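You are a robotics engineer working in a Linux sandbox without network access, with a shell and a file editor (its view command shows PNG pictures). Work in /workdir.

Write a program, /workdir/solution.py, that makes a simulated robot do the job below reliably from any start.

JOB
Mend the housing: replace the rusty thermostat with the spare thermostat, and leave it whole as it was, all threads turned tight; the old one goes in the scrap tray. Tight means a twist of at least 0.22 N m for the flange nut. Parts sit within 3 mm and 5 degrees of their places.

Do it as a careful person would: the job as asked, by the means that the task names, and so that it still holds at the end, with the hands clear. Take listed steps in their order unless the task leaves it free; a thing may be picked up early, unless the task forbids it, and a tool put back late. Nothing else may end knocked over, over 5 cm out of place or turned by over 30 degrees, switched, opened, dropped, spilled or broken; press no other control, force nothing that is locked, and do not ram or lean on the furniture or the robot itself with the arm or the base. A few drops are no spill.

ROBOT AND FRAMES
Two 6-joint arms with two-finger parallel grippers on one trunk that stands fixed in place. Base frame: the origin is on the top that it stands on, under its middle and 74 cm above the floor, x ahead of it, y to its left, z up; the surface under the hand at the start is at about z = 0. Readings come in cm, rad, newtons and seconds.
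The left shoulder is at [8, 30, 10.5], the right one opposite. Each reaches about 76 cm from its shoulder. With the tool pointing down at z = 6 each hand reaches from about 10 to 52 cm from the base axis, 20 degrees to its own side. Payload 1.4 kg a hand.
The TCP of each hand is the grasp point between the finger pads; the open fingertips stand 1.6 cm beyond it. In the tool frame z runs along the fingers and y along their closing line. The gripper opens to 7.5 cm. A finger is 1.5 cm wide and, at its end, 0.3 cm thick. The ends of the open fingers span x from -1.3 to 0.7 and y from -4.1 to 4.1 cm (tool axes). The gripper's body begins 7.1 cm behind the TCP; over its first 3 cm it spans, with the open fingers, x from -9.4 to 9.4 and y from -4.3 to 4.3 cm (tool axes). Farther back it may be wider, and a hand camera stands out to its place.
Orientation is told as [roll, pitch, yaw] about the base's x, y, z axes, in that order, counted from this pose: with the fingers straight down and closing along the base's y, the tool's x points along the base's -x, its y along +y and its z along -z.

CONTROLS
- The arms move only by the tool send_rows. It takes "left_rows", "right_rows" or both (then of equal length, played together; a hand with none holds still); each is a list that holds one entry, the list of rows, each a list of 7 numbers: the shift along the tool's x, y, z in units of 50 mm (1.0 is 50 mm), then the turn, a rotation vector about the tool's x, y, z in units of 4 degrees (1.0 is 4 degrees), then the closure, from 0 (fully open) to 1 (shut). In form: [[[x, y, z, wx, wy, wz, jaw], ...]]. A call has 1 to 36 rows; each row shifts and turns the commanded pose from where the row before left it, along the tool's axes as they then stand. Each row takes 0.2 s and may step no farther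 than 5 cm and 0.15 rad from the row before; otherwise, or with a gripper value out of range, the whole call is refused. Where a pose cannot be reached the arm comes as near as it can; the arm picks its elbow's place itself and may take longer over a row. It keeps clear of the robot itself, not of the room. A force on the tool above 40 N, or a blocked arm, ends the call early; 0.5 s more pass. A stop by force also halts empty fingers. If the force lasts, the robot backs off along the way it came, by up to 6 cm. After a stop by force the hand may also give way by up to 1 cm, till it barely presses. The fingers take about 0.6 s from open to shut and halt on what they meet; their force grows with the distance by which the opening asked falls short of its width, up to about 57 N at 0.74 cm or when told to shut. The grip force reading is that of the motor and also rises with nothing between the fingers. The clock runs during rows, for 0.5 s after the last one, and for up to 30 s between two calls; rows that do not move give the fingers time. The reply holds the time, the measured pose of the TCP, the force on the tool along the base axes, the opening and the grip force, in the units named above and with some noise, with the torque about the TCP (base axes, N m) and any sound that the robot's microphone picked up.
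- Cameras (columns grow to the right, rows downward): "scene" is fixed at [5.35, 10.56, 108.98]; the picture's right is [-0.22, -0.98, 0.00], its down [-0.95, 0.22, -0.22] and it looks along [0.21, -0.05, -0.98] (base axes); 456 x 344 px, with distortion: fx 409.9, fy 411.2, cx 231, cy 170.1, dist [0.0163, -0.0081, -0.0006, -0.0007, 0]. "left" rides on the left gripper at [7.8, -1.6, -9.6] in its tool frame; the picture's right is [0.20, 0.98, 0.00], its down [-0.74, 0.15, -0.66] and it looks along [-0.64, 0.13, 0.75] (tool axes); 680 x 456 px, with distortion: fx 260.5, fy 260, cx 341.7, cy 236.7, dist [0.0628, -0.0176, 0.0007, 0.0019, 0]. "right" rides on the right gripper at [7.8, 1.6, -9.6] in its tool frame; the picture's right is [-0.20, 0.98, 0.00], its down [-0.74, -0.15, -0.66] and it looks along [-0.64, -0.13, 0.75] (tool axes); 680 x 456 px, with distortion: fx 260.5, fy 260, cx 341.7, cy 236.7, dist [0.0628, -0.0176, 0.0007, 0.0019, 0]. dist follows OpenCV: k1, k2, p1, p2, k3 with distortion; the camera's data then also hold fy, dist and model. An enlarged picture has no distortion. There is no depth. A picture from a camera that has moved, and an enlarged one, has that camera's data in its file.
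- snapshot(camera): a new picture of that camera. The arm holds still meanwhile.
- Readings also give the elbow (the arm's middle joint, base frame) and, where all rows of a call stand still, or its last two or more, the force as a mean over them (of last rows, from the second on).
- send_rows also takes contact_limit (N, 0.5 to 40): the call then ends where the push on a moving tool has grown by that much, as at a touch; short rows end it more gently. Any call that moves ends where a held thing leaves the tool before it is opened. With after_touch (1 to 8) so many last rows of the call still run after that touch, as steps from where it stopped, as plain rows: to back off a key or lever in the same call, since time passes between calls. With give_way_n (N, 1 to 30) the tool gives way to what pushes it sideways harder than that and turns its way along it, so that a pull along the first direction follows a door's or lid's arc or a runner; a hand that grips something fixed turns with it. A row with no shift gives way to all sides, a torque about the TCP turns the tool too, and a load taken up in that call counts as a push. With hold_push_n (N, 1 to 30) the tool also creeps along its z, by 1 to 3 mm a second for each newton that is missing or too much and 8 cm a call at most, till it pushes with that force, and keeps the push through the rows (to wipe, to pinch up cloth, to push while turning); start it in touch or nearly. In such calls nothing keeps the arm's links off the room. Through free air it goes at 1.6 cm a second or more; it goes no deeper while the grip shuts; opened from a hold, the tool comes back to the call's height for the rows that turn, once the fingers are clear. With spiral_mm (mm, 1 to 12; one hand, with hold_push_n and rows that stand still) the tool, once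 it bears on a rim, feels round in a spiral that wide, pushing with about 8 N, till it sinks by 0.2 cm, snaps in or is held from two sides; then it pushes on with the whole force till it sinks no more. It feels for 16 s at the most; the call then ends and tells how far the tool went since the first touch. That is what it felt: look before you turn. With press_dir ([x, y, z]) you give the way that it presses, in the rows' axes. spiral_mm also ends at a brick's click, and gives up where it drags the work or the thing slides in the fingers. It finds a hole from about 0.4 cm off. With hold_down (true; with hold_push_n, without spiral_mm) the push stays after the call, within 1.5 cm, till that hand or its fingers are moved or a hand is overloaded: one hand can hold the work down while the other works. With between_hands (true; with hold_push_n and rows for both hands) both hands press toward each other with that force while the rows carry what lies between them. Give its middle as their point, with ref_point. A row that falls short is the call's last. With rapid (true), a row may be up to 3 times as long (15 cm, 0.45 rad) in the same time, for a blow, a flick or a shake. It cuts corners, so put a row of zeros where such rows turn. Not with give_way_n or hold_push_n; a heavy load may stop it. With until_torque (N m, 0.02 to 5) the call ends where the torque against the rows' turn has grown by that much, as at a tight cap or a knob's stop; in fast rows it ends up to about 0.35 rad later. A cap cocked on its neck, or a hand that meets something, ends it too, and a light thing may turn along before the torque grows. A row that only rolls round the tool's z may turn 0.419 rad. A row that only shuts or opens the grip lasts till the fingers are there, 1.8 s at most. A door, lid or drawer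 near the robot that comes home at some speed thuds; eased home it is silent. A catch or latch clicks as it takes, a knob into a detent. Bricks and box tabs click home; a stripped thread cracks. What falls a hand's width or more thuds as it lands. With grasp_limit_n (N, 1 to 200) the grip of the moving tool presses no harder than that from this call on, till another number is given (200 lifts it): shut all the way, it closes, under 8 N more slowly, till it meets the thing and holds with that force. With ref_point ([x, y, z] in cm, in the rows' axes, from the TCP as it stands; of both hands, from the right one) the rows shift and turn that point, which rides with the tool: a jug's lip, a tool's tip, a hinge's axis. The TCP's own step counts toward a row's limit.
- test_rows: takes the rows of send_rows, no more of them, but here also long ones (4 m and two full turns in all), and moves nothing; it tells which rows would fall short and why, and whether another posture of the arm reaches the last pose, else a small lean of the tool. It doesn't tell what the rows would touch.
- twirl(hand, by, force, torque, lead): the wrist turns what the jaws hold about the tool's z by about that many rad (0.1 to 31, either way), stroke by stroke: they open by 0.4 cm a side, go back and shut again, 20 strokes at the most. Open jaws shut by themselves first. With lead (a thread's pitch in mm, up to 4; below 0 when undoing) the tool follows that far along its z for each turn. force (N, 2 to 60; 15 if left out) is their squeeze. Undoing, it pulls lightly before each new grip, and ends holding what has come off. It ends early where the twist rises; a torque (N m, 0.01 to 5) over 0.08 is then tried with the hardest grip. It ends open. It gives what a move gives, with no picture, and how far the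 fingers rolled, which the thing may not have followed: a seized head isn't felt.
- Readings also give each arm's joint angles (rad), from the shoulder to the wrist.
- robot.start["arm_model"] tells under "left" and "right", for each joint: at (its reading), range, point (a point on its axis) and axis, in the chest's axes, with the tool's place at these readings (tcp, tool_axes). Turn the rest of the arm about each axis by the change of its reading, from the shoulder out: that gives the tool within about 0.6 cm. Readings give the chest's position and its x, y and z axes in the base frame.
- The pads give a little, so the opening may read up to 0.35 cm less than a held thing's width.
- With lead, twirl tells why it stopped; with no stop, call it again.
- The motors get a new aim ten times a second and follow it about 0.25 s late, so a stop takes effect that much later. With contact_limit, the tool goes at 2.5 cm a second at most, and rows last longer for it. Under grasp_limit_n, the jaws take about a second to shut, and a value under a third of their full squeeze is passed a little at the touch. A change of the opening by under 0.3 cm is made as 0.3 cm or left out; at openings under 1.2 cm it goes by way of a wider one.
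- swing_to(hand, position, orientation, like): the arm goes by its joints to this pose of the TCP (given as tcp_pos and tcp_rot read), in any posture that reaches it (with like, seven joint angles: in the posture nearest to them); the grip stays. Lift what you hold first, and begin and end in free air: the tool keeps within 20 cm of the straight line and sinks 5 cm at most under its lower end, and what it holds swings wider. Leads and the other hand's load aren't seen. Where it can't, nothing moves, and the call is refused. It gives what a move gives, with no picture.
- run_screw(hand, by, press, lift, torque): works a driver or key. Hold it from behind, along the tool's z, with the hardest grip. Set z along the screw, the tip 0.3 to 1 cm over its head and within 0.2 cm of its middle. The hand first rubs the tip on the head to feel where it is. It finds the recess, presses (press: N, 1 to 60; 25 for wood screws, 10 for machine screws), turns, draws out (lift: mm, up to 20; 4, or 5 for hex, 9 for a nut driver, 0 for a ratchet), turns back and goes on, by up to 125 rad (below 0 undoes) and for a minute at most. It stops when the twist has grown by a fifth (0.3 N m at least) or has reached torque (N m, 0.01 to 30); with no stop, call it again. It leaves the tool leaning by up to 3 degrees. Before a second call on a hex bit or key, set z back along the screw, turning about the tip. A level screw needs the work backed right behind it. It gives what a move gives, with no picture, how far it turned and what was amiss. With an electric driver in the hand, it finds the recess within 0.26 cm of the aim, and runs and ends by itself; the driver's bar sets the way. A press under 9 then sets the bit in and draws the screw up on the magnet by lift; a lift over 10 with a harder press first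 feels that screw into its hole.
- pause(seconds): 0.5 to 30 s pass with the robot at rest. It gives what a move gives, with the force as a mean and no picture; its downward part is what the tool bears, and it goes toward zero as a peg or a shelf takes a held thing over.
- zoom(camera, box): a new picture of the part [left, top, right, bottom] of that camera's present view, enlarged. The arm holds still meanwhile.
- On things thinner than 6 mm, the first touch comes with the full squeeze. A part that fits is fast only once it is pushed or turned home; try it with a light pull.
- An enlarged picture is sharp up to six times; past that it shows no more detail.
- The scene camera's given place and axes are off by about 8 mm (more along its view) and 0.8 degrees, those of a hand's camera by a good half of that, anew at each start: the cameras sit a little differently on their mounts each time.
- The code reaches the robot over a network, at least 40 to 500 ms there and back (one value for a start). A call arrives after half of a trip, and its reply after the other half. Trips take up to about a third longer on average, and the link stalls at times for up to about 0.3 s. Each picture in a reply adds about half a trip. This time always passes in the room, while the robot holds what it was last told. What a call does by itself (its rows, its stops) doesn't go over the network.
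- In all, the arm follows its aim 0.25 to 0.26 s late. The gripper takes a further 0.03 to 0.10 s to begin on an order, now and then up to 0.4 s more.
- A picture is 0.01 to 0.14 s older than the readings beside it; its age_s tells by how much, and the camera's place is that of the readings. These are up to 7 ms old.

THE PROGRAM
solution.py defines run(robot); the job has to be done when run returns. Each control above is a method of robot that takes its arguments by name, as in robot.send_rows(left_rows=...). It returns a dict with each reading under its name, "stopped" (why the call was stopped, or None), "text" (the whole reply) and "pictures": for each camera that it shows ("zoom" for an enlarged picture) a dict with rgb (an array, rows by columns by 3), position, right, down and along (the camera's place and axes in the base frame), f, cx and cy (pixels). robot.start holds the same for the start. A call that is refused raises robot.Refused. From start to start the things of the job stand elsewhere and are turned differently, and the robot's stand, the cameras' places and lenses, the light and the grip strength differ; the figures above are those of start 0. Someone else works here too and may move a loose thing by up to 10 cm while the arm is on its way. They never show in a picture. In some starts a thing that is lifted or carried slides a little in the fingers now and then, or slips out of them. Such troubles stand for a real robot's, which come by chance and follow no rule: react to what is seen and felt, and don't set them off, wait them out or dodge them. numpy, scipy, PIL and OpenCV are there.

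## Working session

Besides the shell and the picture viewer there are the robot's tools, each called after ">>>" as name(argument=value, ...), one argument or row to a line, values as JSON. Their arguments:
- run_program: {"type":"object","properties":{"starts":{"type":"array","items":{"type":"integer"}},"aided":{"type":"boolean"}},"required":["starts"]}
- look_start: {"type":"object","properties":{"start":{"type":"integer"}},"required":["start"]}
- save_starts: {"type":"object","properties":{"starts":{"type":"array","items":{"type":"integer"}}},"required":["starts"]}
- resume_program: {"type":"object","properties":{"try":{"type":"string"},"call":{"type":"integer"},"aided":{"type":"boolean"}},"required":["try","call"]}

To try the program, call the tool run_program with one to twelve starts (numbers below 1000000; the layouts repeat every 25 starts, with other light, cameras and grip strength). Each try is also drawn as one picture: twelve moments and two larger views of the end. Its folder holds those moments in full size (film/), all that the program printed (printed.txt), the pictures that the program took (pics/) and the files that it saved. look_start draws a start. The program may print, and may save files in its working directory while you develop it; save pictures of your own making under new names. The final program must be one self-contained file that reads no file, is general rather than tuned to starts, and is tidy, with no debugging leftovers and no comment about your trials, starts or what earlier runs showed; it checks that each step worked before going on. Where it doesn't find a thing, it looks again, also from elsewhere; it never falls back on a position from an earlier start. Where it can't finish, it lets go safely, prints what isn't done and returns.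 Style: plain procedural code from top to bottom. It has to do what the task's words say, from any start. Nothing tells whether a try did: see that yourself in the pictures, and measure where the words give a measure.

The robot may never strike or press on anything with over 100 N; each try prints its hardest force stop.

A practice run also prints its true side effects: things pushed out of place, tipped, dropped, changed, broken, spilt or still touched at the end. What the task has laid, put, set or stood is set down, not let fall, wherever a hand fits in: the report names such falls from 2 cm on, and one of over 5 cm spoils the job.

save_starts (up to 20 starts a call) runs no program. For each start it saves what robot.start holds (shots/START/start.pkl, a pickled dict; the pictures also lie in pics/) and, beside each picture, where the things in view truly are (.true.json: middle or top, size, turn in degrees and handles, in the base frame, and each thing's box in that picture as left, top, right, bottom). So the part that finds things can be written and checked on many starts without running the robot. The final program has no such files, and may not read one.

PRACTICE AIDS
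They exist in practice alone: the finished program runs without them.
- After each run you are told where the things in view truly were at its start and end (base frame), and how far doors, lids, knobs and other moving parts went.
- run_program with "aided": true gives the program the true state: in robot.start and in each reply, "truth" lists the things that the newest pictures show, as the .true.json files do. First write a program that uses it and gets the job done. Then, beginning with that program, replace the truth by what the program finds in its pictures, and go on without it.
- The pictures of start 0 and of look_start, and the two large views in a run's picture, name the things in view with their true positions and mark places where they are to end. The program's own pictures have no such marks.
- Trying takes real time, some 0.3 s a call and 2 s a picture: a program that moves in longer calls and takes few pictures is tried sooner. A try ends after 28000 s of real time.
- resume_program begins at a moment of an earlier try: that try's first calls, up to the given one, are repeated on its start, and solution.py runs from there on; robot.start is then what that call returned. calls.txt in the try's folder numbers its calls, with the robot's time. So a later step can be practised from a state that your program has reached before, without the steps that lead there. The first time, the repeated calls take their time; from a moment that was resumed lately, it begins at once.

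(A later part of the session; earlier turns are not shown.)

```bash
cd /workdir; cat src/g_carry.py
```

```text
# ---------------------------------------------------------------- planning a carry

FAR_SIDE = 14           # a hand works no farther than this beyond the middle, where the other arm waits
LEANS = range(-36, 37, 4)
BODY_EDGES = surface_points(BODY[:1])


def pinches(x, z, yaw=0., cost=0.):
    """Grips whose fingertips reach down to the height z at x, leaning about their closing line, with their costs."""
    return [(cost + abs(lean) * .8,
             tool_pose((x, 0, z + .7 * abs(np.sin(np.radians(lean)))), yaw, lean, yaw) @ frame((0, 0, -TIP)))
            for lean in (0, 10, -10, 20, -20, 30, -30)]


def on_housing(pose):
    return norm(pose[:2, 3] - pose_of('housing')[:2, 3]) < 6 and pose[2, 3] > 3


def on_stud(name, pose):
    return name in NUTS and on_housing(pose) and norm((pose - stud(name, 0))[:2, 3]) < .6 and tilt_of(pose) < 25


def rise_at(name, pose):
    """How far a thing at this pose has to rise to be free."""
    return things[name]['rise'] if on_housing(pose) else .7


def fingertips(tool):
    """The height of the fingertips' lowest corner."""
    return apply(tool, [(.7, 0, TIP), (-.56, 0, TIP)])[:, 2].min()


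def grip_on_floor(name, pose, grip):
    """The grip, raised so far that the fingertips just touch what a loose thing lies on."""
    if on_housing(pose) or name == 'gasket' and norm((pose - pose_of('gasket rest'))[:2, 3]) < 2.5:
        return grip
    return inv(pose) @ raised(pose @ grip, max(0, heights_of(name, pose)[0] - .03 - fingertips(pose @ grip)))


def clears_bench(tool):
    """Whether the gripper's body stays above the bench, and above whatever may stand on it."""
    points = apply(tool, BODY_EDGES)
    low = points[points[:, 2] < CLUTTER_HEIGHT]
    cells = np.clip(((low - BENCH[0, 0])[:, :2] / CELL).astype(int), 0, np.array(bare.shape) - 1)
    return (low[:, 2] > 1).all() and bare[cells[:, 0], cells[:, 1]].all()


def workable(hand, name, pose, grip, opening=None):
    """Whether the hand can take or leave a thing at this pose with this grip."""
    thing, tool, home = things[name], pose @ grip, shoulder(hand)
    if on_stud(name, pose):
        return (hand is thing['hand'] and miss(grip, NUT_GRIP) < .45
                and abs(wrap(yaw_of(pose) - thing['first'] - 30)) < 30.1)
    if norm(tool[:2, 3] - home[:2]) > 58 or tool[1, 3] * np.sign(home[1]) < -FAR_SIDE:
        return False
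    if tool[2, 2] > -.78 or abs(tool[2, 1]) > .4 or not clears_bench(tool):
        return False
    if min(reach_to_spare(hand, raised(tool, z)) for z in (rise_at(name, pose) + .5, 0)) < 1.5:
        return False
    points, fingers = obstacles(name), finger_model(opening or thing['opening'])
    tall = points[points[:, 2] > tool[2, 3] - TIP + .3]
    return room(BODY, tool, points) > 1 and room(fingers, tool, tall) > (-.2 if on_housing(pose) or opening else .8)


def effort(hand, tool):
    return norm(tool[:2, 3] - shoulder(hand)[:2]) / 2 + awkwardness(hand, tool)


def takings(name, pose):
    """The ways to take a thing at this pose, as (cost, hand, the thing's pose turned by its symmetry, grip)."""
    thing = things[name]
    grips = [(cost, start, grip_on_floor(name, start, grip)) for cost, grip in thing['grips']
             for start in (pose @ frame(yaw=turn) for turn in range(0, 360, thing['period']))]
    return [(cost + effort(hand, start @ grip), hand, start, grip)
            for cost, start, grip in grips for hand in hands.values() if workable(hand, name, start, grip)]


def awkwardness(hand, pose):
    """A cost for turning the camera away from the housing, or the wrist far from its middle."""
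    facing = heading(-pose[:3, 0])
    away = 0 if on_housing(pose) else abs(wrap(facing - heading(pose_of('housing')[:3, 3] - pose[:3, 3])))
    return away / 40 + abs(wrap(facing - heading(pose[:3, 3] - shoulder(hand)))) / 30


def easiest(name, ways, goals, opening=None):
    """The cheapest way and goal that go together, as (hand, start, grip, goal); None if there is none."""
    pairs = [(cost + extra + awkwardness(hand, goal @ grip), i, k)
             for i, (cost, hand, _, grip) in enumerate(ways) for k, (extra, goal) in enumerate(goals)]
    for _, i, k in sorted(pairs)[:1500]:
        if workable(ways[i][1], name, goals[k][1], ways[i][3], opening):
            return (*ways[i][1:], goals[k][1])


def free_spots(name):
    """Points of the bench with room for a thing and the fingers, and a cost for those with little of it."""
    clearance = cv2.distanceTransform(cv2.medianBlur(bare.astype('u1'), 5), cv2.DIST_L2, 5) * CELL
    points, spots = obstacles(name)[:, :2], []
    for point, clear in zip(BENCH[::6, ::6].reshape(-1, 3), clearance[::6, ::6].ravel()):
        gap = min(clear, norm(points - point[:2], axis=1).min()) - max(things[name]['span'] + 1.2, 4.2)
        if gap > 0 and 13 < point[0] < 33.5:
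            spots.append((3 * max(0, 2.5 - gap), point))
    return spots


def bench_goals(name):
    """Places to park a thing, the near ones being cheapest. The nuts leave the best place to the elbow."""
    start = pose_of(name)
    kept = sorted(bench_goals('elbow'), key=lambda goal: goal[0])[:1] if name in NUTS else []
    return [(cost + norm(point[:2] - start[:2, 3]) + abs(turn) / 30, frame(point, yaw=yaw_of(start) + turn))
            for cost, point in free_spots(name) for turn in (0, 40, -40, 80, -80)
            if all(norm(point - place[:3, 3]) > things['elbow']['span'] + 4.5 for _, place in kept)]


def plan_carry(name, goals):
    """(hand, start, grip, goal, whether that is the last goal): straight there, or to a stopover; None if neither."""
    thing = things[name]
    if thing['on'] in hands:
        ways = [(0, hands[thing['on']], pose_of(name), inv(thing['pose']))]
    else:
        ways = takings(name, pose_of(name))
    plan = easiest(name, ways, goals)
    if plan:
        return (*plan, True)
    spots = sorted(free_spots(name), key=lambda spot: spot[0] + max(norm(spot[1] - shoulder(hand))
                                                                    for hand in hands.values()))
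    for _, point in spots[:48:4] if ways else ():
        stops = [(0, frame(point, yaw=yaw)) for yaw in range(0, 360, 45)]
        while plan := easiest(name, ways, stops):
            if easiest(name, takings(name, plan[3]), goals):
                return (*plan, False)
            stops = [stop for stop in stops if stop[1] is not plan[3]]


def waist_grips(name):
    """Grips across a thing's round waist with a level closing line, however the thing lies."""
    pose, (height, width) = pose_of(name), things[name]['waist']
    own, grips = apply(pose, things[name]['points']), []
    fingers = finger_model(width + .5) + finger_model(width + 1.2)
    lying = 15 < tilt_of(pose) < 165
    for yaw in heading(pose[:3, 2]) + np.array([0, 180]) if lying else yaw_of(pose) + np.arange(0, 360, 30):
        for lean in LEANS:
            tool = tool_pose(apply(pose, (0, 0, height)), yaw, lean, yaw) @ frame((0, 0, min(width / 5, .7) - TIP))
            if room(fingers + BODY, tool, own) > 0:
                grips.append((abs(lean), grip_on_floor(name, pose, inv(pose) @ tool)))
    return grips


def leaning_lies(name, grip):
    """For each lean of the hand, the pose in which its load just touches the bench over the origin, with a cost."""
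    lies = []
    for lean in LEANS:
        lie = tool_pose((0, 0, 0), 0, lean) @ inv(grip)
        floor = min(heights_of(name, lie)[0], fingertips(lie @ grip))
        lies.append((tilt_of(lie) + abs(lean) / 4,
                     frame(-apply(lie, things[name]['middle']) * [1, 1, 0] - floor * UP) @ lie))
    return lies


def plan_standing(hand, name, grip, opening):
    """Where and how the hand best sets a thing on the open bench to make it stand; None if it can't."""
    spots = sorted((cost + norm((point - pose_of(name)[:3, 3])[:2]) / 3, *point) for cost, point in free_spots(name))
    goals = [(cost + extra, frame(point, yaw=yaw) @ lie)
             for cost, lie in sorted(leaning_lies(name, grip), key=lambda lie: lie[0])[:3]
             for extra, *point in spots[:60:3] for yaw in range(0, 360, 30)]
    plan = easiest(name, [(0, hand, None, grip)], goals, opening)
    return plan and plan[3]


# ---------------------------------------------------------------- picking and placing

def lose(name, why):
    put(name, pose_of(name))
    things[name]['lost'] = True
    raise Mishap(f'the {name} {why}')


def sight(hand, name):
    """Measure the hand, and a thing that it doesn't hold."""
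    locate_hand(hand)
    if things[name]['on'] == 'housing':
        doubts = [spread(.1, .1, .08, .7, .7, 4), spread(.2, .2, .4, 5, 5, 5)]
    else:
        doubts = [spread(.6, .6, .3, .7, .7, 6)] * (tilt_of(pose_of(name)) < 3) + [spread(.5, .5, .5, 5, 5, 5)]
    return any(measure(hand, name, sigma) for sigma in doubts)


def has_load(hand, name):
    """Tell whether the hand has the thing, and measure how it lies in the fingers."""
    doubts = spread(.3, .05, .3, 1.5, 6, 2), spread(.9, .15, .9, 4.5, 18, 6), spread(.3, .2, .3, 20, 20, 20)
    return hand['width'] > .5 and any(measure(hand, name, sigma, hand['pose'][:3, :3]) for sigma in doubts)


def check_load(hand, name):
    if not has_load(hand, name):
        raise Mishap(f"the fingers don't have the {name}")


def ready_jaws(hand, width):
    """Set the empty jaws, first lifting the fingers clear of all that they would touch on the way."""
    swept = [solid(np.vstack([now['points'], then['points']]), None)
             for now, then in zip(finger_model(hand['width']), finger_model(width))]
    points, start = obstacles(), hand['pose']
    height = next(z for z in range(20) if room(swept, aloft(hand, start, start[2, 3] + z), points) > .3 or z > 12)
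    if height:
        withdraw(hand, height)
    set_jaws(hand, width)


def strip_gasket(hand):
    """The gasket may cling to the elbow: twist the elbow just over the studs, where they still hold the gasket."""
    for height, yaw in ((.06, 0), (.06, 14), (.16, 0), (.16, -14), (-.02, 0), (-.02, 14)):
        target = carried_to('elbow', pose_of('housing') @ frame((0, 0, STUD_TOP + height), yaw=yaw))
        if yaw:
            follow(hand, line(hand['pose'], target, 1.), until_torque=.3)
        else:
            move(hand, target, .06, .4)
        check_load(hand, 'elbow')
        if sight(hand, 'gasket') and pose_of('gasket')[2, 3] < STUD_TOP - 1:
            return
        put('gasket', pose_of('housing') @ things['gasket']['seat'], 'housing')
    lose('gasket', "doesn't stay on the housing")


def short_of(name, grip, distance):
    """The pose from which the hand comes to this grip: from above on the housing, elsewhere along its fingers."""
    tool = pose_of(name) @ grip
    return raised(tool, distance) if on_housing(pose_of(name)) else tool @ frame((0, 0, distance / tool[2, 2]))


def pick(hand, name, grip, opening=None):
    """Take a thing and lift it free."""
    thing = things[name]
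    over = max(heights_of(name, pose_of(name))[1] + 1.2, 5.5) + TIP - (pose_of(name) @ grip)[2, 3]
    ready_jaws(hand, opening or thing['opening'])
    travel(hand, aloft(hand, short_of(name, grip, 2.4 if thing['on'] == 'housing' else over), 0))
    for distance in (1.5, 0, 0):
        if not sight(hand, name):
            lose(name, "isn't where it was")
        move(hand, short_of(name, grip, distance), .12, .7)
    if miss(hand['pose'], pose_of(name) @ grip) > .4:
        raise Mishap(f"the fingers don't get round the {name}")
    start = pose_of(name)
    set_jaws(hand, 0, thing['force'])
    put(name, start, hand['name'])
    free = raised(hand['pose'], rise_at(name, start) + .3)
    if name == 'elbow' and on_housing(start) and things['gasket']['on'] == 'housing':
        strip_gasket(hand)
    move(hand, free, .3, .4)
    check_load(hand, name)


def carried_to(name, pose):
    """The pose of the hand that brings its load to this pose."""
    return pose @ inv(things[name]['pose'])


def press_down(hand, target):
    """Aim below a pose until something bears the hand, then ease off."""
    for depth in (.6, 1.1, 1.6):
        follow(hand, line(hand['pose'], raised(target, -depth), .2))
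        if hand['pose'][2, 3] - target[2, 3] + depth > .35:
            break
    follow(hand, [raised(hand['pose'], -.05)])


def withdraw(hand, height):
    """Lift the hand straight up."""
    follow(hand, line(hand['pose'], aloft(hand, hand['pose'], hand['pose'][2, 3] + height), .8))


def let_go(hand, name, on=None):
    put(name, pose_of(name), on)
    set_jaws(hand, max(things[name]['opening'], hand['width'] + 1))
    withdraw(hand, 2.4)


def check_place(hand, name, goal, base):
    """Make sure that the base for a thing is still there, or the bench still bare; give the goal as it now is."""
    if base:
        before, hover = pose_of(base), hand['pose']
        if not sight(hand, base):
            things[base]['lost'] = True
            find(base)
            if norm(pose_of(base)[:2, 3] - before[:2, 3]) > 1:
                raise Mishap(f"the {base} isn't where it was")
            put(base, before)
            travel(hand, hover)
        return pose_of(base) @ inv(before) @ goal
    locate_hand(hand)
    maps = from_above(hand, overview(hand), 0, hiding(()))
    taken = cv2.erode((maps['any'] & ~maps['bench']).astype('u1'), np.ones((4, 4))) > 0
    near = norm((BENCH - goal[:3, 3])[..., :2], axis=2) < things[name]['span'] + 1
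    if (taken & near).any():
        bare[near] = False
        raise Mishap(f'the place for the {name} is taken')
    return goal


def set_down(hand, name, goal, base):
    """Stand the held thing on the bench, or on its base."""
    over = carried_to(name, goal)
    travel(hand, aloft(hand, over, over[2, 3] + 5.3 - heights_of(name, goal)[0]))
    goal = check_place(hand, name, goal, base)
    for height in (1.2, .5):
        check_load(hand, name)
        move(hand, carried_to(name, raised(goal, height)), .2)
    press_down(hand, carried_to(name, goal))
    let_go(hand, name)
    if not sight(hand, name):
        lose(name, "didn't stay where it was put")


def offset_from(name, goal):
    """How far a thing is from a pose: sideways, in height, and in degrees."""
    gap = gap_between(goal, pose_of(name))
    return norm(gap[:2]), gap[2], np.degrees(norm(gap[3:]))


def line_up(hand, name, pose):
    """Bring the held thing to a pose in free air, measuring both the hand and the thing."""
    for _ in range(4):
        locate_hand(hand)
        check_load(hand, name)
        aside, above, turned = offset_from(name, pose)
        if aside + turned * .03 < .09 and abs(above) < .15:
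            break
        move(hand, carried_to(name, pose), .07, .5)


def insert(hand, name, goal):
    """Lower the held thing over its studs or into its bore, and try again where it catches."""
    rise = things[name]['rise']
    travel(hand, carried_to(name, raised(goal, rise + .5)))
    for _ in range(5):
        line_up(hand, name, raised(goal, rise))
        for height in (max(rise - 1, 0), 0):
            follow(hand, line(hand['pose'], carried_to(name, raised(goal, height - .3)), .15))
            locate_hand(hand)
            check_load(hand, name)
            if offset_from(name, goal)[1] > height + .2:
                break
        else:
            return
        move(hand, raised(hand['pose'], rise + .2 - offset_from(name, goal)[1]), .3, .4)
    raise Mishap(f"the {name} doesn't go into its place")


def seat(hand, name, goal):
    """Put the held thing in its place on the housing and check that it sits there."""
    insert(hand, name, goal)
    let_go(hand, name, 'housing')
    if not sight(hand, name):
        lose(name, "didn't stay where it was put")
    aside, above, turned = offset_from(name, goal)
    if aside > .25 or above > .2 or turned > 4:
        raise Mishap(f"the {name} doesn't sit in its place")


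def give_up_load(hand):
    """Lower whatever the fingers may still hold until something bears it, and open them."""
    load, start = load_of(hand), hand['pose']
    if load:
        for height in np.arange(start[2, 3] - 1, TIP, -1) if hand['width'] > .1 else ():
            follow(hand, [raised(start, height - start[2, 3])])
            if hand['pose'][2, 3] > height + .5:
                break
        put(load, pose_of(load))
        things[load]['lost'] = True
    if hand['jaw'] == 1:
        set_jaws(hand, min(max(hand['width'] + .8, NUT_OPEN), FULL_WIDTH))


def stand_up(name):
    """Take a thing that has toppled or lies in a tight spot by its waist, and set it on the open bench.

    The hand leans one way to take it and the other way to leave it; what is left of its tilt falls out by itself.
    """
    pose, grips = pose_of(name), waist_grips(name) if 'waist' in things[name] else []
    ways = [(min(cost for cost, _ in leaning_lies(name, grip)) + lean / 4 + effort(hand, pose @ grip) / 2, hand, grip)
            for lean, grip in grips for hand in hands.values()]
    for _, hand, grip in sorted(ways, key=lambda way: way[0]):
        opening = things[name]['waist'][1] + 1.2
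        if workable(hand, name, pose, grip, opening) and (goal := plan_standing(hand, name, grip, opening)) is not None:
            break
    else:
        raise Trouble(f'the {name} or its place is out of reach')
    try:
        pick(hand, name, grip, opening)
        better = plan_standing(hand, name, inv(things[name]['pose']), opening)
        set_down(hand, name, goal @ grip @ things[name]['pose'] if better is None else better, None)
    except Mishap:
        give_up_load(hand)
        raise


def bring(name, goals, base=None, finish=seat):
    """Carry a thing to the bench or onto a base; goals gives its possible poses there, with their costs."""
    find(name)
    find(base)
    for _ in range(8):
        plan, held = plan_carry(name, goals(name)), things[name]['on'] in hands
        if plan is None and (held or tilt_of(pose_of(name)) < 10 and takings(name, pose_of(name))):
            raise Trouble(f'no place for the {name} is within reach')
        if plan is None:
            stand_up(name)
            continue
        hand, start, grip, goal, last = plan
        if not held:
            put(name, start, things[name]['on'])
            pick(hand, name, grip)
        elif last and base == 'housing':
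            return finish(hand, name, goal)
        else:
            set_down(hand, name, goal, base if last else None)
            if last:
                return
    raise Mishap(f"the {name} doesn't get to its place")
```

```bash
cd /workdir; cat src/y_main.py tools/dev.py tools/off.py tools/fm.py tools/ed.py
```

```text
# ---------------------------------------------------------------- the job

def add_thing(name, model, period=360, stride=180, heights=(0,), match=.5, **handling):
    """Note a thing whose place isn't known yet.

    period is its symmetry in degrees; a search tries its yaw in strides, at these heights; match is the share of
    its edges that a picture has to show. handling gives its seat on the housing, how far it has to rise from there
    to be free, its grips, the height and width of its round waist, and the jaws' opening and force.
    """
    points = surface_points(model)
    middle = (points.max(0) + points.min(0)) / 2
    things[name] = dict(model=model, pose=EYE, on=None, lost=True, period=period, stride=stride, heights=heights,
                        match=match, points=points, middle=middle, radius=norm(points - middle, axis=1).max(),
                        top=points[:, 2].max(), span=norm(points[:, :2], axis=1).max(), **handling)


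def begin(robot):
    link.update(robot=robot, working=None)
    for name in ('right', 'left'):
        hands[name] = new_hand(name, robot.start)
    take_in(robot.start)
    bare[:] = False
    add_thing('housing', HOUSING)
    add_thing('gasket rest', REST, period=180)
    add_thing('tray', TRAY, period=180)
    add_thing('gasket', GASKET, seat=frame((0, 0, DECK_Z)), stride=90, heights=(REST_TOP, 0),
              grips=[grip for yaw, way in ((0, 1), (180, -1))
                     for grip in pinches(4.5 * way, -.25, yaw) + pinches(-4.7 * way, -.25, yaw, 8)],
              opening=3.4, force=12, rise=STUD_TOP - DECK_Z + .25)
    add_thing('elbow', ELBOW, seat=frame((0, 0, DECK_Z + GASKET_THICK)), grips=pinches(0, 1.15),
              waist=(2.2, 5.4), opening=6.4, force=50, rise=STUD_TOP - DECK_Z - GASKET_THICK + .25)
    for name, side in zip(NUTS, (-1, 1)):
        add_thing(name, NUT, 60, 30, seat=frame((0, side * STUD_Y, NUT_SEAT)), grips=[(0, NUT_GRIP)],
                  waist=(.45, 1.6), opening=2.4, force=40, rise=.5, side=side)
    bridge = dict(period=180, stride=30, seat=frame((0, 0, THERMOSTAT_SEAT), yaw=90), grips=pinches(0, 3.65),
                  waist=(2.92, 5.4), opening=2.4, force=50, rise=DECK_Z - THERMOSTAT_SEAT + .3)
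    add_thing('spare thermostat', thermostat_model('steel', 'brass'), **bridge)
    add_thing('old thermostat', thermostat_model('rust', 'rust'), match=.36, heights=(0, TRAY_FLOOR), **bridge)
    for name in ('old thermostat', 'gasket', 'elbow', *NUTS):
        things[name].update(pose=things[name]['seat'], on='housing', lost=False)


def rest_goals(name):
    return [(0, pose_of('gasket rest') @ frame((0, 0, REST_TOP), yaw=yaw)) for yaw in (0, 180)]


def tray_goals(name):
    return [(abs(x) * 2, pose_of('tray') @ frame((x, 0, TRAY_FLOOR), yaw=yaw))
            for x in (0, 2, -2) for yaw in range(0, 360, 20)]


def seat_goals(name):
    return [(0, pose_of('housing') @ things[name]['seat'] @ frame(yaw=yaw))
            for yaw in ((0,) if name == 'elbow' else (0, 180))]


def recover():
    """After a mishap, let go of what isn't properly held and lift the hand clear."""
    hand = hands.get(link['working'])
    if hand is not None:
        if not (load_of(hand) and has_load(hand, load_of(hand))):
            give_up_load(hand)
        withdraw(hand, 3)


def persist(step, *arguments):
    """Do a step, going on from where it stands after each mishap."""
    for attempt in range(8):
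        try:
            if attempt:
                recover()
            return step(*arguments)
        except Mishap as mishap:
            print('Trying again:', mishap)
    raise Trouble('it went wrong too often')


def park_load(hand):
    if load_of(hand):
        persist(bring, load_of(hand), bench_goals)


def clear_away():
    """Set down whatever is still held, and take both hands clear."""
    for step in (park_load, give_up_load, go_home):
        for hand in hands.values():
            try:
                step(hand)
            except (Trouble, link['robot'].Refused) as trouble:
                print(f'While clearing away: {trouble}.')


STEPS = [('find the housing and the parts', survey),
         ('take off the right nut', undo_nut, 'right nut'),
         ('take off the left nut', undo_nut, 'left nut'),
         ('take off the elbow', bring, 'elbow', bench_goals),
         ('lay the gasket on its rest', bring, 'gasket', rest_goals, 'gasket rest'),
         ('put the old thermostat in the tray', bring, 'old thermostat', tray_goals, 'tray'),
         ('fit the spare thermostat', bring, 'spare thermostat', seat_goals, 'housing'),
         ('fit the gasket', bring, 'gasket', seat_goals, 'housing'),
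         ('fit the elbow', bring, 'elbow', seat_goals, 'housing'),
         ('fit and tighten the left nut', refit_nut, 'left nut'),
         ('fit and tighten the right nut', refit_nut, 'right nut'),
         ('check that both nuts have stayed tight', secure_nuts)]


def run(robot):
    begin(robot)
    for index, (_, *step) in enumerate(STEPS):
        try:
            persist(*step)
        except (Trouble, robot.Refused) as trouble:
            print(f"Stopping: {trouble}. Not done: {'; '.join(text for text, *_ in STEPS[index:])}.")
            break
    else:
        print('The thermostat is replaced and both nuts are tight.')
    clear_away()


# ================= development only =================
import pickle as _pk, time as _tm, traceback as _tb
np.set_printoptions(precision=2, suppress=True, linewidth=170)
say = print
def print(*a, **k):
    with open('log.txt', 'a') as f: say('%4d %4.0f' % (_N['call'], _N['t']), *a, file=f, **k)
    if str(a[0]).startswith(('Trying', 'Stopping', 'The ')): say('%d t%.0f' % (_N['call'], _N['t']), *a)
_N = dict(fit=0, pic=0, call=-1, t=0); _M = [0]; RESUME = None; LAST = 99
def wrapped(f):
    old = globals()[f.__name__]
    return lambda *a, **k: f(old, *a, **k)
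@wrapped
def take_in(old, r):
    _N['call'] += 1; _N['t'] = r['t']
    if r.get('stopped') or 'out of reach' in r['text']: print('STOP', r['stopped'], [l for l in r['text'].split('\n') if 'reach' in l])
    for l in r['text'].split('\n'):
        if any(w in l.lower() for w in ('sound', 'heard', 'thud', 'click', 'crack')): print('SOUND', l)
    return old(r)
@wrapped
def measure(old, hand, name, sigma, axes=None):
    b = pose_of(name); ok = old(hand, name, sigma, axes); g = gap_between(b, pose_of(name))
    print('  meas', name, ok, 'f%d m%.2f' % (_N['fit'], _M[0]), g[:3], np.degrees(g[3:]).round(1), '->', rel(pose_of(name))); return ok
@wrapped
def locate_hand(old, hand):
    b = hand['pose']; n = _N['fit']; ok = old(hand); g = gap_between(b, hand['pose'])
    if n != _N['fit']: print('  loc', hand['name'], ok, 'f%d m%.2f' % (_N['fit'], _M[0]), g[:3], np.degrees(g[3:]).round(1))
    return ok
def _state():
    return dict(hands={n: {k: v for k, v in h.items() if k != 'lens'} for n, h in hands.items()}, working=link['working'],
                things={n: {k: (v['name'] if k == 'hand' else v) for k, v in t.items() if k in KEEP} for n, t in things.items()})
KEEP = ('pose', 'on', 'lost', 'first', 'hand', 'tight at')
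@wrapped
def enlarge(old, hand, box):
    view = old(hand, box); _N['pic'] += 1; _N['call'] += 1; view['id'] = _N['pic']
    _pk.dump(dict(view={k: v for k, v in view.items() if k != 'rgb'}, png=cv2.imencode('.jpg', view['rgb'], [1, 95])[1], hand=hand['name'], **_state()), open('p%03d.pkl' % _N['pic'], 'wb'))
    return view
@wrapped
def fit(old, shots, pose, sigma, starts=60):
    out, match = old(shots, pose, sigma, starts); _N['fit'] += 1; _M[0] = match
    for k, (view, camera, parts, others) in enumerate(shots):
        im = (255 * (view['rgb'] / 255.) ** .75).astype('u1')
        P, _ = outline(view, [(m, inv(camera) @ out @ p) for m, p in parts], [(m, inv(camera) @ p) for m, p in others], 6)
        for u, v in project(view, P): cv2.circle(im, (int(u * 16), int(v * 16)), 12, (255, 0, 0), -1, cv2.LINE_AA, 4)
        cv2.putText(im, 'f%d p%s m%.2f' % (_N['fit'], view.get('id'), match), (4, 34), 0, .7, (255, 255, 0), 2)
        cv2.imwrite('f%03d%s.jpg' % (_N['fit'], 'abcdefgh'[k] if k else ''), im[..., ::-1], [1, 80])
    return out, match
def rel(pose, base=None):
    p = inv(pose_of('housing') if base is None else base) @ pose
    return '%s yaw %.1f tilt %.1f' % (p[:3, 3], yaw_of(p), tilt_of(p))
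def show(hand, tag=''):
    print(tag, hand['name'][0], rel(hand['pose'] @ frame(axes=TOOL_DOWN)), 'F', hand['force'].round(1), 'T', hand['torque'], 'w', hand['width'])
def checkpoint(tag):
    _pk.dump(dict(_state(), bare=np.packbits(bare), step=_N.get('step'), N=dict(_N), lens={n: dict(h['lens'], rgb=h['lens']['rgb'].shape) for n, h in hands.items()}), open('s%04d.pkl' % _N['call'], 'wb'))
    print('CHECK', tag)
def restore(robot, path):
    global new_hand, take_in
    d = _pk.load(open(path, 'rb')); keep = take_in
    new_hand = lambda n, s: dict(d['hands'][n], lens=dict(d['lens'][n], rgb=np.zeros(d['lens'][n]['rgb'], 'u1'))); take_in = lambda r: r
    begin(robot); take_in = keep
    for n, t in d['things'].items(): things[n].update({k: hands[v] if k == 'hand' else v for k, v in t.items()})
    bare[:] = np.unpackbits(d['bare'])[:bare.size].reshape(bare.shape); link['working'] = d['working']; _N.update(d['N'], **{'in': 0})
    return d['step']
@wrapped
def spot(old, hand, view, name, *a):
    n = _N['fit']; p = old(hand, view, name, *a)
    if _N['fit'] > n: print('spot', name, 'f%d-%d' % (n + 1, _N['fit']), None if p is None else (p[:3, 3], round(yaw_of(p)), 'tilt', round(tilt_of(p))))
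    return p
@wrapped
def plan_carry(old, name, goals):
    t = _tm.process_time(); p = old(name, goals)
    if p is None: print('plan', name, None, '%.1fs' % (_tm.process_time() - t)); return p
    print('plan', name, p[0]['name'], 'tool', rel(p[1] @ p[2] @ frame(axes=TOOL_DOWN)), 'goal', p[3][:3, 3], round(yaw_of(p[3])), p[4], '%.1fs' % (_tm.process_time() - t)); return p
@wrapped
def turn_nut(old, hand, name, end, *a, **k):
    try: return old(hand, name, end, *a, **k)
    finally: show(hand, 'turn to %.0f z%.2f' % (end - yaw_of(pose_of('housing')), height_of(name)))
def _traced(fname, check=False):
    old = globals()[fname]
    def new(hand, *a, **k):
        if check: checkpoint(fname)
        r = old(hand, *a, **k); show(hand, fname + (' %s' % r if r is not None else '')); return r
    globals()[fname] = new
for _f in ('twist_at_rest', 'strip_gasket', 'press_down', 'let_go', 'lifts_off', 'line_up', 'travel', 'move'): _traced(_f)
for _f in ('pick', 'insert', 'tighten', 'set_down'): _traced(_f, True)
@wrapped
def persist(old, step, *a):
    top = any(s[1:] == (step, *a) for s in STEPS) and not _N.get('in')
    if not top: print('PERSIST', step.__name__, a[:1]); return old(step, *a)
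    checkpoint('STEP %s %s' % (step.__name__, a[:1])); _N['in'] = 1
    try: r = old(step, *a)
    finally: _N['in'] = 0
    _N['step'] += 1; return r
@wrapped
def stand_up(old, name):
    checkpoint('stand_up %s %s' % (name, rel(pose_of(name)))); return old(name)
@wrapped
def plan_standing(old, hand, name, grip, opening):
    t = _tm.process_time(); p = old(hand, name, grip, opening)
    print('standing', hand['name'], 'take', rel(pose_of(name) @ grip @ frame(axes=TOOL_DOWN)), None if p is None else ('goal', rel(p), 'tool', rel(p @ grip @ frame(axes=TOOL_DOWN))), '%.1fs' % (_tm.process_time() - t)); return p
_run = run
def run(robot):
    global begin
    try:
        _N['step'] = restore(robot, RESUME) if RESUME else 0
        if RESUME: begin = lambda r: None
        STEPS[:] = STEPS[_N['step']:LAST + 1]
        _run(robot)
    except Exception:
        print(_tb.format_exc()); say(_tb.format_exc()[-400:])
import types,pickle,sys,glob,os,time
exec(open('/workdir/solution.py').read()); print=say
def loadp(f):
    d=pickle.load(open(f,'rb'))
    for n,h in d['hands'].items(): hands[n].update(h)
    for n,t in d['things'].items(): things[n].update({k: hands[v] if k=='hand' else v for k,v in t.items()})
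    return hands[d['hand']], dict(d['view'],rgb=cv2.imdecode(d['png'],1))
def start_from(run,k=-1):
    R='/workdir/runs/'+run
    restore(types.SimpleNamespace(start=None), sorted(glob.glob(R+'/s[0-9]*.pkl'))[k]); return R
def overlay(hand,view,name,pose,text=''):
    im=(255*(view['rgb']/255.)**.75).astype('u1'); cam=hand['pose']@hand['mount']
    if pose is not None:
        P,_=outline(view,[(things[name]['model'],inv(cam)@pose)],[(m,inv(cam)@p) for m,p in hiding([name])],6)
        for u,v in project(view,P): cv2.circle(im,(int(u*16),int(v*16)),14,(255,0,0),-1,cv2.LINE_AA,4)
    cv2.putText(im,text,(4,30),0,.8,(255,255,0),2); return im[...,::-1]
def montage(ims,c=3):
    w=min(680,1400//c); ims=[cv2.resize(im,(w,w*456//680),interpolation=cv2.INTER_AREA) for im in ims]
    while len(ims)%c: ims.append(ims[0]*0)
    cv2.imwrite('/workdir/v/a.png',np.vstack([np.hstack(ims[i:i+c]) for i in range(0,len(ims),c)]))
import sys,cv2,numpy as np,pickle
# usage: fm.py cols run:f12,p13,... run2:...
ims=[]
for a in sys.argv[2:]:
    run,ks=a.split(':')
    for k in ks.split(','):
        if k[0]=='f':im=cv2.imread('runs/%s/f%03d.jpg'%(run,int(k[1:])))
        else:
            im=cv2.imdecode(pickle.load(open('runs/%s/p%03d.pkl'%(run,int(k[1:])),'rb'))['png'],1)[...,::-1];im=(255*(im/255.)**.75).astype('u1')
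        c=int(sys.argv[1]);w=min(680,1400//c);im=cv2.resize(im,(w,w*456//680),interpolation=cv2.INTER_AREA);cv2.putText(im,run[-3:]+' '+k,(4,im.shape[0]-6),0,.5,(0,255,255),1);ims.append(im)
while len(ims)%c:ims.append(ims[0]*0)
cv2.imwrite('v/a.png',np.vstack([np.hstack(ims[i:i+c]) for i in range(0,len(ims),c)]))
def sub(path,old,new):
    path='/workdir/'+path;s=open(path).read(); assert s.count(old)==1,(path,old,s.count(old)); open(path,'w').write(s.replace(old,new))
def between(path,a,b,new):
    path='/workdir/'+path;s=open(path).read(); i=s.index(a); j=s.index(b,i+1) if b else len(s); open(path,'w').write(s[:i]+new+s[j:])
```

```bash
cd /workdir; for r in 1003 1012 1015 1019; do echo == $r; grep -n -E "Trying|Stopping|The |While" runs/026_start$r/log.txt; done; sed -n 1,200p runs/026_start1015/log.txt | awk '$1>=50 && $1<=85'
```

```text
== 1003
85: 212  402 Trying: DROP right nut [  1.04 -14.66  10.27] yaw 2.0 tilt 0.3
87: 215  407 Trying again: dropped
177: 407  781 Trying: DROP left nut [-10.06  11.54   8.6 ] yaw 79.3 tilt 0.2
178: 410  785 Trying again: dropped
234: 476  877 Trying: DROP elbow [-3.92  1.07 11.97] yaw -0.1 tilt 1.3
235: 479  882 Trying again: dropped
241: 486  888 Stopping: the elbow or its place is out of reach. Not done: take off the elbow; lay the gasket on its rest; put the old thermostat in the tray; fit the spare thermostat; fit the gasket; fit the elbow; fit and tighten the left nut; fit and tighten the right nut; check that both nuts have stayed tight.
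== 1012
83: 207  330 Trying: DROP right nut [-0.78 -9.32 10.08] yaw -8.8 tilt 0.4
85: 210  333 Trying again: dropped
103: 242  369 Trying again: the fingers don't get round the right nut
220: 462  709 Trying: DROP left nut [-4.78  8.   10.19] yaw 102.4 tilt 0.4
221: 465  712 Trying again: dropped
255: 515  778 Trying again: the left nut didn't stay where it was put
313: 587  852 Trying: DROP elbow [-14.63  -6.94   9.83] yaw 39.6 tilt 0.4
315: 590  856 Trying again: dropped
393: 686  959 Trying: DROP gasket [-0.65 -6.78 11.41] yaw -0.3 tilt 0.6
394: 689  962 Trying again: dropped
400: 696  967 Stopping: the gasket or its place is out of reach. Not done: lay the gasket on its rest; put the old thermostat in the tray; fit the spare thermostat; fit the gasket; fit the elbow; fit and tighten the left nut; fit and tighten the right nut; check that both nuts have stayed tight.
== 1015
30:  67   97 Trying again: the fingers don't get round the right nut
89: 224  403 Trying: DROP right nut [ -0.69 -14.28   8.67] yaw 27.7 tilt 0.2
91: 227  407 Trying again: dropped
183: 423  765 Trying: DROP left nut [-13.58  15.33   6.52] yaw 5.1 tilt 0.4
184: 426  768 Trying again: dropped
257: 531  890 Trying again: the gasket doesn't stay on the housing
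261: 534  899 Trying: DROP elbow [-13.1    6.77   7.49] yaw 14.3 tilt 0.0
262: 537  903 Trying again: dropped
285: 568  953 Trying again: the place for the elbow is taken
305: 597  995 Trying again: the elbow didn't stay where it was put
357: 672 1109 Trying: DROP gasket [-8.68 -0.61 12.08] yaw -20.7 tilt 0.0
359: 675 1113 Trying again: dropped
365: 682 1121 Stopping: the gasket or its place is out of reach. Not done: lay the gasket on its rest; put the old thermostat in the tray; fit the spare thermostat; fit the gasket; fit the elbow; fit and tighten the left nut; fit and tighten the right nut; check that both nuts have stayed tight.
== 1019
85: 218  361 Trying: DROP right nut [-0.66 -9.76  8.92] yaw -4.8 tilt 0.0
87: 221  364 Trying again: dropped
105: 254  406 Trying again: the fingers don't get round the right nut
225: 501  786 Trying: DROP left nut [ 0.71 13.13  8.55] yaw 159.8 tilt 2.2
227: 504  790 Trying again: dropped
286: 580  885 Trying: DROP elbow [-11.11  -0.89  11.83] yaw -0.0 tilt 0.5
288: 583  888 Trying again: dropped
338: 647  967 Trying: DROP gasket [ -4.09 -15.43  11.81] yaw -0.1 tilt 0.5
339: 650  971 Trying again: dropped
345: 657  976 Stopping: the gasket or its place is out of reach. Not done: lay the gasket on its rest; put the old thermostat in the tray; fit the spare thermostat; fit the gasket; fit the elbow; fit and tighten the left nut; fit and tighten the right nut; check that both nuts have stayed tight.
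  52   72 travel l [-9.42 22.73 18.  ] yaw 13.0 tilt 0.2 F [ 0.5 -0.9  1.3] T [0.01 0.04 0.  ] w 7.49
  53   72   loc left True f28 m0.89 [-0.13  0.2  -0.02] [0.  0.3 0.1]
  56   78 travel l [-11.45  42.93  17.93] yaw -66.9 tilt 3.8 F [-3.4 -2.1 -3. ] T [0.   0.05 0.03] w 7.49
  57   78   loc left False f30 m0.00 [-0.13 -0.03 -0.01] [-0.1  0.  -0.1]
  58   78 CHECK STEP undo_nut ('right nut',)
  62   91 travel r [ 0.21 -4.41 12.46] yaw -31.0 tilt 0.0 F [4.1 3.2 2.4] T [-0.01  0.06 -0.07] w 2.42
  63   91   loc right True f32 m0.80 [ 0.3  -0.04 -0.06] [ 0.  -0.  -0.3]
  64   91   meas right nut True f33 m0.86 [-0.01  0.02  0.08] [ 0.3  0.1 -0.1] -> [-0.01 -4.28  7.88] yaw -0.1 tilt 0.3
  66   95 move r [ 0.14 -4.45 11.35] yaw -30.8 tilt 0.2 F [-2.2 -1.3 -2.3] T [ 0.03 -0.03 -0.03] w 2.42
  67   97 Trying again: the fingers don't get round the right nut
  71  104 travel r [ 0.14 -4.38 12.67] yaw -26.7 tilt 0.2 F [5.7 2.4 2.4] T [-0.04  0.04  0.02] w 2.42
  72  104   loc right True f35 m0.83 [ 0.05 -0.03 -0.03] [-0.   0.1 -0. ]
  73  104   meas right nut True f36 m0.86 [-0.01  0.    0.01] [0.1 0.1 0. ] -> [-0.02 -4.28  7.89] yaw -0.0 tilt 0.4
  75  108 move r [ 0.13 -4.36 11.41] yaw -26.6 tilt 0.1 F [3.6 1.8 1.1] T [ 0.01  0.09 -0.07] w 2.42
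  79  116 turn to -12 z7.91 r [ 0.3  -4.42  9.66] yaw -12.1 tilt 0.3 F [-4.4 -5.3 -3.5] T [ 0.16 -0.17 -0.05] w 1.2
  82  118   loc right True f38 m0.78 [ 0.04 -0.01 -0.04] [ 0.   0.2 -0. ]
  83  118   meas right nut True f39 m0.89 [-0.03  0.   -0.02] [ 0.2  0.5 -0.1] -> [-0.03 -4.3   7.89] yaw -12.2 tilt 0.5
```

```bash
cd /workdir; sed -n 85,125p runs/026_start1012/log.txt | cut -c1-190; echo; sed -n 87,125p runs/026_start1019/log.txt | cut -c1-190; grep -n "^67\|^ *6[5-8]" runs/026_start1015/calls.txt | cut -c1-400
```

```text
 210  333 Trying again: dropped
 214  338 travel r [ -4.54 -10.64  16.94] yaw 18.5 tilt 0.2 F [-1.2 -0.7 -0.7] T [ 0.    0.01 -0.03] w 2.02
 215  338   loc right True f51 m0.80 [-0.02 -0.08  0.03] [ 0.  -0.1 -0.1]
 217  338 spot right nut f52-77 (array([ 33.23, -21.01,   0.18]), 51, 'tilt', 0)
 217  338 plan right nut None 0.4s
 217  338 CHECK stand_up right nut [-0.96 -9.49  0.18] yaw 51.1 tilt 0.3
 217  338 standing right take [-0.68 -9.71  1.86] yaw -38.9 tilt 16.0 ('goal', '[-14.68 -11.51   0.01] yaw 120.1 tilt 0.3', 'tool', '[-14.38 -11.33   1.69] yaw 30.1 tilt 16.0') 0.4s
 217  338 CHECK pick
 220  352 travel r [  0.45 -10.75   7.06] yaw -39.3 tilt 15.9 F [ 1.3 -0.2  1. ] T [-0.04 -0.01  0.02] w 2.81
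 221  352   loc right True f79 m0.84 [ 0.15  0.06 -0.01] [-0.1 -0.2  0.2]
 222  352   meas right nut True f80 m0.77 [ 0.08  0.03 -0.04] [-0.1 -0.1 -0.1] -> [-0.87 -9.46  0.14] yaw 50.9 tilt 0.2
 224  356 move r [-0.24 -9.93  3.41] yaw -39.0 tilt 15.9 F [-5.2 -0.8 -0.7] T [-0.01 -0.08 -0.05] w 2.81
 225  356   loc right True f82 m0.85 [ 0.04 -0.04  0.  ] [-0.1  0.   0. ]
 226  356   meas right nut True f83 m0.82 [-0.01 -0.01 -0.04] [0.2 0.  0.1] -> [-0.89 -9.47  0.1 ] yaw 51.0 tilt 0.2
 233  363 move r [-0.44 -9.77  2.15] yaw -38.9 tilt 15.5 F [ 3.9 -4.5 11.2] T [ 0.14 -0.06 -0.1 ] w 2.77
 234  363   loc right True f85 m0.81 [-0.01 -0.05  0.1 ] [0.  0.2 0. ]
 235  363   meas right nut True f86 m0.85 [ 0.01  0.   -0.04] [-0.   0.1 -0.2] -> [-0.88 -9.47  0.06] yaw 50.8 tilt 0.3
 242  369 move r [-0.52 -9.77  2.23] yaw -39.3 tilt 16.0 F [ 2.8 -4.8 12.1] T [ 0.17 -0.1  -0.09] w 2.77
 242  369 Trying again: the fingers don't get round the right nut
 243  370 plan right nut None 0.4s
 243  370 CHECK stand_up right nut [-0.88 -9.47  0.06] yaw 50.8 tilt 0.3
 243  370 standing right take [-0.95 -9.9   1.76] yaw 80.8 tilt 20.0 ('goal', '[-13.19  -5.5    0.04] yaw 0.1 tilt 0.3', 'tool', '[-13.57  -5.72   1.74] yaw 30.1 tilt 20.0') 0.4s
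 243  370 CHECK pick
 246  380 travel r [ -1.25 -11.82   7.15] yaw 80.7 tilt 19.9 F [-1.1 -0.6 -0.7] T [ 0.   -0.02 -0.04] w 2.81
 247  380   loc right True f88 m0.82 [-0.15 -0.07 -0.07] [0.  0.1 0.3]
 248  380   meas right nut True f89 m0.89 [-0.03 -0.12  0.07] [-0.1 -0.2  0.4] -> [-0.91 -9.59  0.13] yaw 51.2 tilt 0.1
 249  383 move r [ -1.07 -10.47   3.34] yaw 81.3 tilt 20.2 F [-0.4 -0.9  2.2] T [0.02 0.05 0.03] w 2.81
 250  383   loc right True f91 m0.81 [-0.08 -0.08  0.02] [ 0.  -0.1  0.2]
 251  383   meas right nut True f92 m0.88 [-0.01 -0.01 -0.01] [-0.  -0.1  0. ] -> [-0.92 -9.61  0.12] yaw 51.2 tilt 0.1
 252  385 move r [-0.98 -9.96  1.83] yaw 81.6 tilt 20.0 F [ 3.1 -1.4  2.5] T [0.04 0.12 0.07] w 2.81
 253  385   loc right True f94 m0.79 [-0.13 -0.02 -0.01] [ 0.1 -0.   0.2]
 254  385   meas right nut True f95 m0.81 [ 0.02  0.02 -0.03] [0.2 0.  0.1] -> [-0.9  -9.58  0.09] yaw 51.3 tilt 0.1
 255  387 move r [-0.98 -9.96  1.81] yaw 81.2 tilt 20.0 F [1.3 0.6 1.3] T [-0.06  0.06  0.01] w 2.81
 257  389 move r [-0.93 -9.95  2.72] yaw 81.1 tilt 20.0 F [-0.4 -0.4 -0.5] T [ 0.03 -0.04  0.02] w 1.4
 258  389   meas right nut True f96 m0.85 [-0.06 -0.06 -0.01] [-0.4 -0.  -0.4] -> [-0.96 -9.63  0.99] yaw 50.9 tilt 0.3
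 258  389 pick r [ -1.01 -10.05   2.71] yaw 81.1 tilt 20.2 F [-0.4 -0.4 -0.5] T [ 0.03 -0.04  0.02] w 1.4
 258  389 standing right take [ -1.01 -10.05   2.71] yaw 81.1 tilt 20.2 ('goal', '[-13.2   -5.5    0.01] yaw 0.1 tilt 0.0', 'tool', '[-13.55  -5.73   1.74] yaw 30.1 tilt 20.0') 0.4s
 258  389 CHECK set_down
 260  394 travel r [-13.57  -5.79   7.07] yaw 30.1 tilt 20.2 F [1.  1.7 1.3] T [-0.05  0.   -0.01] w 1.4
 261  394   loc right True f98 m0.74 [-0.13  0.08  0.03] [ 0.1  0.1 -0. ]
 263  394   meas right nut True f99 m0.88 [-0.01 -0.    0.01] [-0.  -0.1 -0.1] -> [-13.35  -5.49   5.38] yaw -0.0 tilt 0.0

 221  364 Trying again: dropped
 225  370 travel r [ -4.19 -11.52  17.02] yaw 26.2 tilt 0.3 F [0.1 0.  0.4] T [ 0.03 -0.01  0.01] w 2.0
 226  370   loc right True f53 m0.80 [ 0.11  0.01 -0.03] [ 0.1 -0.2 -0.1]
 228  370 spot right nut f54-79 (array([ 33.33, -14.55,   0.19]), -1, 'tilt', 0)
 228  370 plan right nut None 0.4s
 228  370 CHECK stand_up right nut [-0.63 -9.76  0.19] yaw -4.3 tilt 0.4
 228  370 standing right take [-0.34 -9.96  1.87] yaw -34.3 tilt 16.0 ('goal', '[-16.18 -12.76   0.01] yaw 56.5 tilt 0.4', 'tool', '[-15.86 -12.6    1.69] yaw 26.5 tilt 16.0') 0.5s
 228  370 CHECK pick
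 231  385 travel r [  0.97 -10.9    7.26] yaw -34.3 tilt 15.6 F [-1.4  0.4 -1.5] T [ 0.08 -0.04 -0.01] w 2.81
 232  385   loc right True f81 m0.85 [ 0.    0.15 -0.02] [-0.1 -0.2  0.3]
 233  385   meas right nut True f82 m0.78 [ 0.1   0.05 -0.04] [-0.  -0.2 -0.3] -> [-0.53 -9.71  0.15] yaw -4.5 tilt 0.2
 236  390 move r [  0.1  -10.14   3.3 ] yaw -34.7 tilt 16.0 F [ 0.5 -1.   0. ] T [-0.05  0.02  0.  ] w 2.81
 237  390   loc right True f84 m0.85 [-0.1   0.    0.01] [-0.1 -0.   0.1]
 238  390   meas right nut True f85 m0.77 [-0.   -0.02 -0.04] [0.1 0.  0.1] -> [-0.53 -9.73  0.11] yaw -4.5 tilt 0.2
 245  398 move r [-0.   -9.94  2.1 ] yaw -34.5 tilt 15.6 F [ 3.9 -2.7  8.7] T [ 0.07 -0.04 -0.06] w 2.78
 246  398   loc right True f87 m0.82 [-0.01 -0.07  0.1 ] [-0.1 -0.  -0.1]
 247  398   meas right nut True f88 m0.79 [-0.    0.01 -0.03] [0.1 0.  0. ] -> [-0.54 -9.73  0.08] yaw -4.4 tilt 0.3
 254  406 move r [ 0.04 -9.95  2.15] yaw -34.6 tilt 15.5 F [ 4.1 -5.2 10.9] T [ 0.1  -0.04 -0.09] w 2.78
 254  406 Trying again: the fingers don't get round the right nut
 255  407 plan right nut None 0.4s
 255  407 CHECK stand_up right nut [-0.54 -9.73  0.08] yaw -4.4 tilt 0.3
 255  407 standing right take [ -0.57 -10.16   1.78] yaw 85.6 tilt 20.0 ('goal', '[-12.91  -8.45   0.04] yaw -63.5 tilt 0.3', 'tool', '[-13.3   -8.65   1.74] yaw 26.5 tilt 20.0') 0.4s
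 255  407 CHECK pick
 258  417 travel r [ -0.62 -12.01   7.09] yaw 85.3 tilt 20.2 F [1.  1.  0.9] T [ 0.    0.02 -0.02] w 2.81
 259  417   loc right True f90 m0.84 [-0.07  0.04 -0.06] [0.  0.4 0.3]
 260  417   meas right nut True f91 m0.87 [-0.01 -0.15  0.08] [-0.1 -0.   0.3] -> [-0.56 -9.88  0.16] yaw -4.2 tilt 0.2
 264  423 move r [ -0.62 -10.84   3.35] yaw 85.8 tilt 19.9 F [2.9 1.4 0.5] T [ 0.03 -0.06 -0.02] w 2.81
 265  423   loc right True f93 m0.80 [ 0.12  0.14 -0.  ] [0.1 0.  0.3]
 266  423   meas right nut True f94 m0.88 [ 0.03  0.01 -0.04] [ 0.  -0.1  0. ] -> [-0.52 -9.87  0.11] yaw -4.1 tilt 0.2
 268  427 move r [ -0.56 -10.38   1.85] yaw 85.9 tilt 19.6 F [ 0.8  0.1 -0.3] T [-0.01  0.02  0.01] w 2.81
 269  427   loc right True f96 m0.78 [ 0.13 -0.03 -0.03] [0.  0.1 0.1]
 270  427   meas right nut True f97 m0.85 [ 0.    0.01 -0.02] [-0.  -0.1  0.1] -> [-0.52 -9.86  0.1 ] yaw -4.0 tilt 0.1
 277  434 move r [ -0.52 -10.19   1.8 ] yaw 86.0 tilt 20.3 F [-0.6 -0.4  0.1] T [ 0.03 -0.01  0.02] w 2.81
 279  437 move r [ -0.56 -10.24   2.7 ] yaw 85.8 tilt 19.9 F [-2.3 -0.6 -2.2] T [ 0.05 -0.06  0.  ] w 1.38
 280  437   meas right nut True f98 m0.86 [ 0.11 -0.04  0.05] [-0.4 -0.7 -0.2] -> [-0.41 -9.9   0.94] yaw -4.1 tilt 0.6
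 280  437 pick r [ -0.41 -10.21   2.67] yaw 85.8 tilt 20.1 F [-2.3 -0.6 -2.2] T [ 0.05 -0.06  0.  ] w 1.38
 280  437 standing right take [ -0.41 -10.21   2.67] yaw 85.8 tilt 20.1 ('goal', '[-12.91  -8.46   0.02] yaw -63.5 tilt 0.6', 'tool', '[-13.17  -8.61   1.75] yaw 26.5 tilt 20.0') 0.3s
 280  437 CHECK set_down
 282  442 travel r [-13.31  -8.55   6.91] yaw 26.8 tilt 19.5 F [ 0.3 -0.2  0.1] T [0.02 0.   0.01] w 1.38
65:65 94.4 s send_rows
66:66 95.4 s swing_to
67:67 97.0 s send_rows
68:68 98.6 s send_rows
650:650 1081.3 s zoom
651:651 1083.3 s send_rows
652:652 1084.3 s swing_to
653:653 1085.3 s swing_to
654:654 1086.3 s swing_to
655:655 1087.4 s swing_to
656:656 1088.4 s swing_to
657:657 1089.4 s swing_to
658:658 1089.7 s zoom
659:659 1091.2 s send_rows
660:660 1092.3 s swing_to
661:661 1093.3 s swing_to
662:662 1094.3 s swing_to
663:663 1095.3 s swing_to
664:664 1096.3 s swing_to
665:665 1097.3 s swing_to
666:666 1099.5 s send_rows
667:667 1100.9 s send_rows
668:668 1101.9 s swing_to
669:669 1103.0 s swing_to
670:670 1104.0 s swing_to
671:671 1104.3 s zoom
672:672 1108.8 s send_rows
673:673 1110.0 s send_rows
674:674 1111.3 s pause
675:675 1112.7 s send_rows
676:676 1113.9 s send_rows
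677:677 1115.7 s send_rows
678:678 1119.6 s send_rows
679:679 1120.6 s swing_to
680:680 1120.9 s zoom
681:681 1121.7 s zoom
682:682 1123.0 s zoom
683:683 1135.2 s send_rows
684:684 1136.2 s send_rows
```

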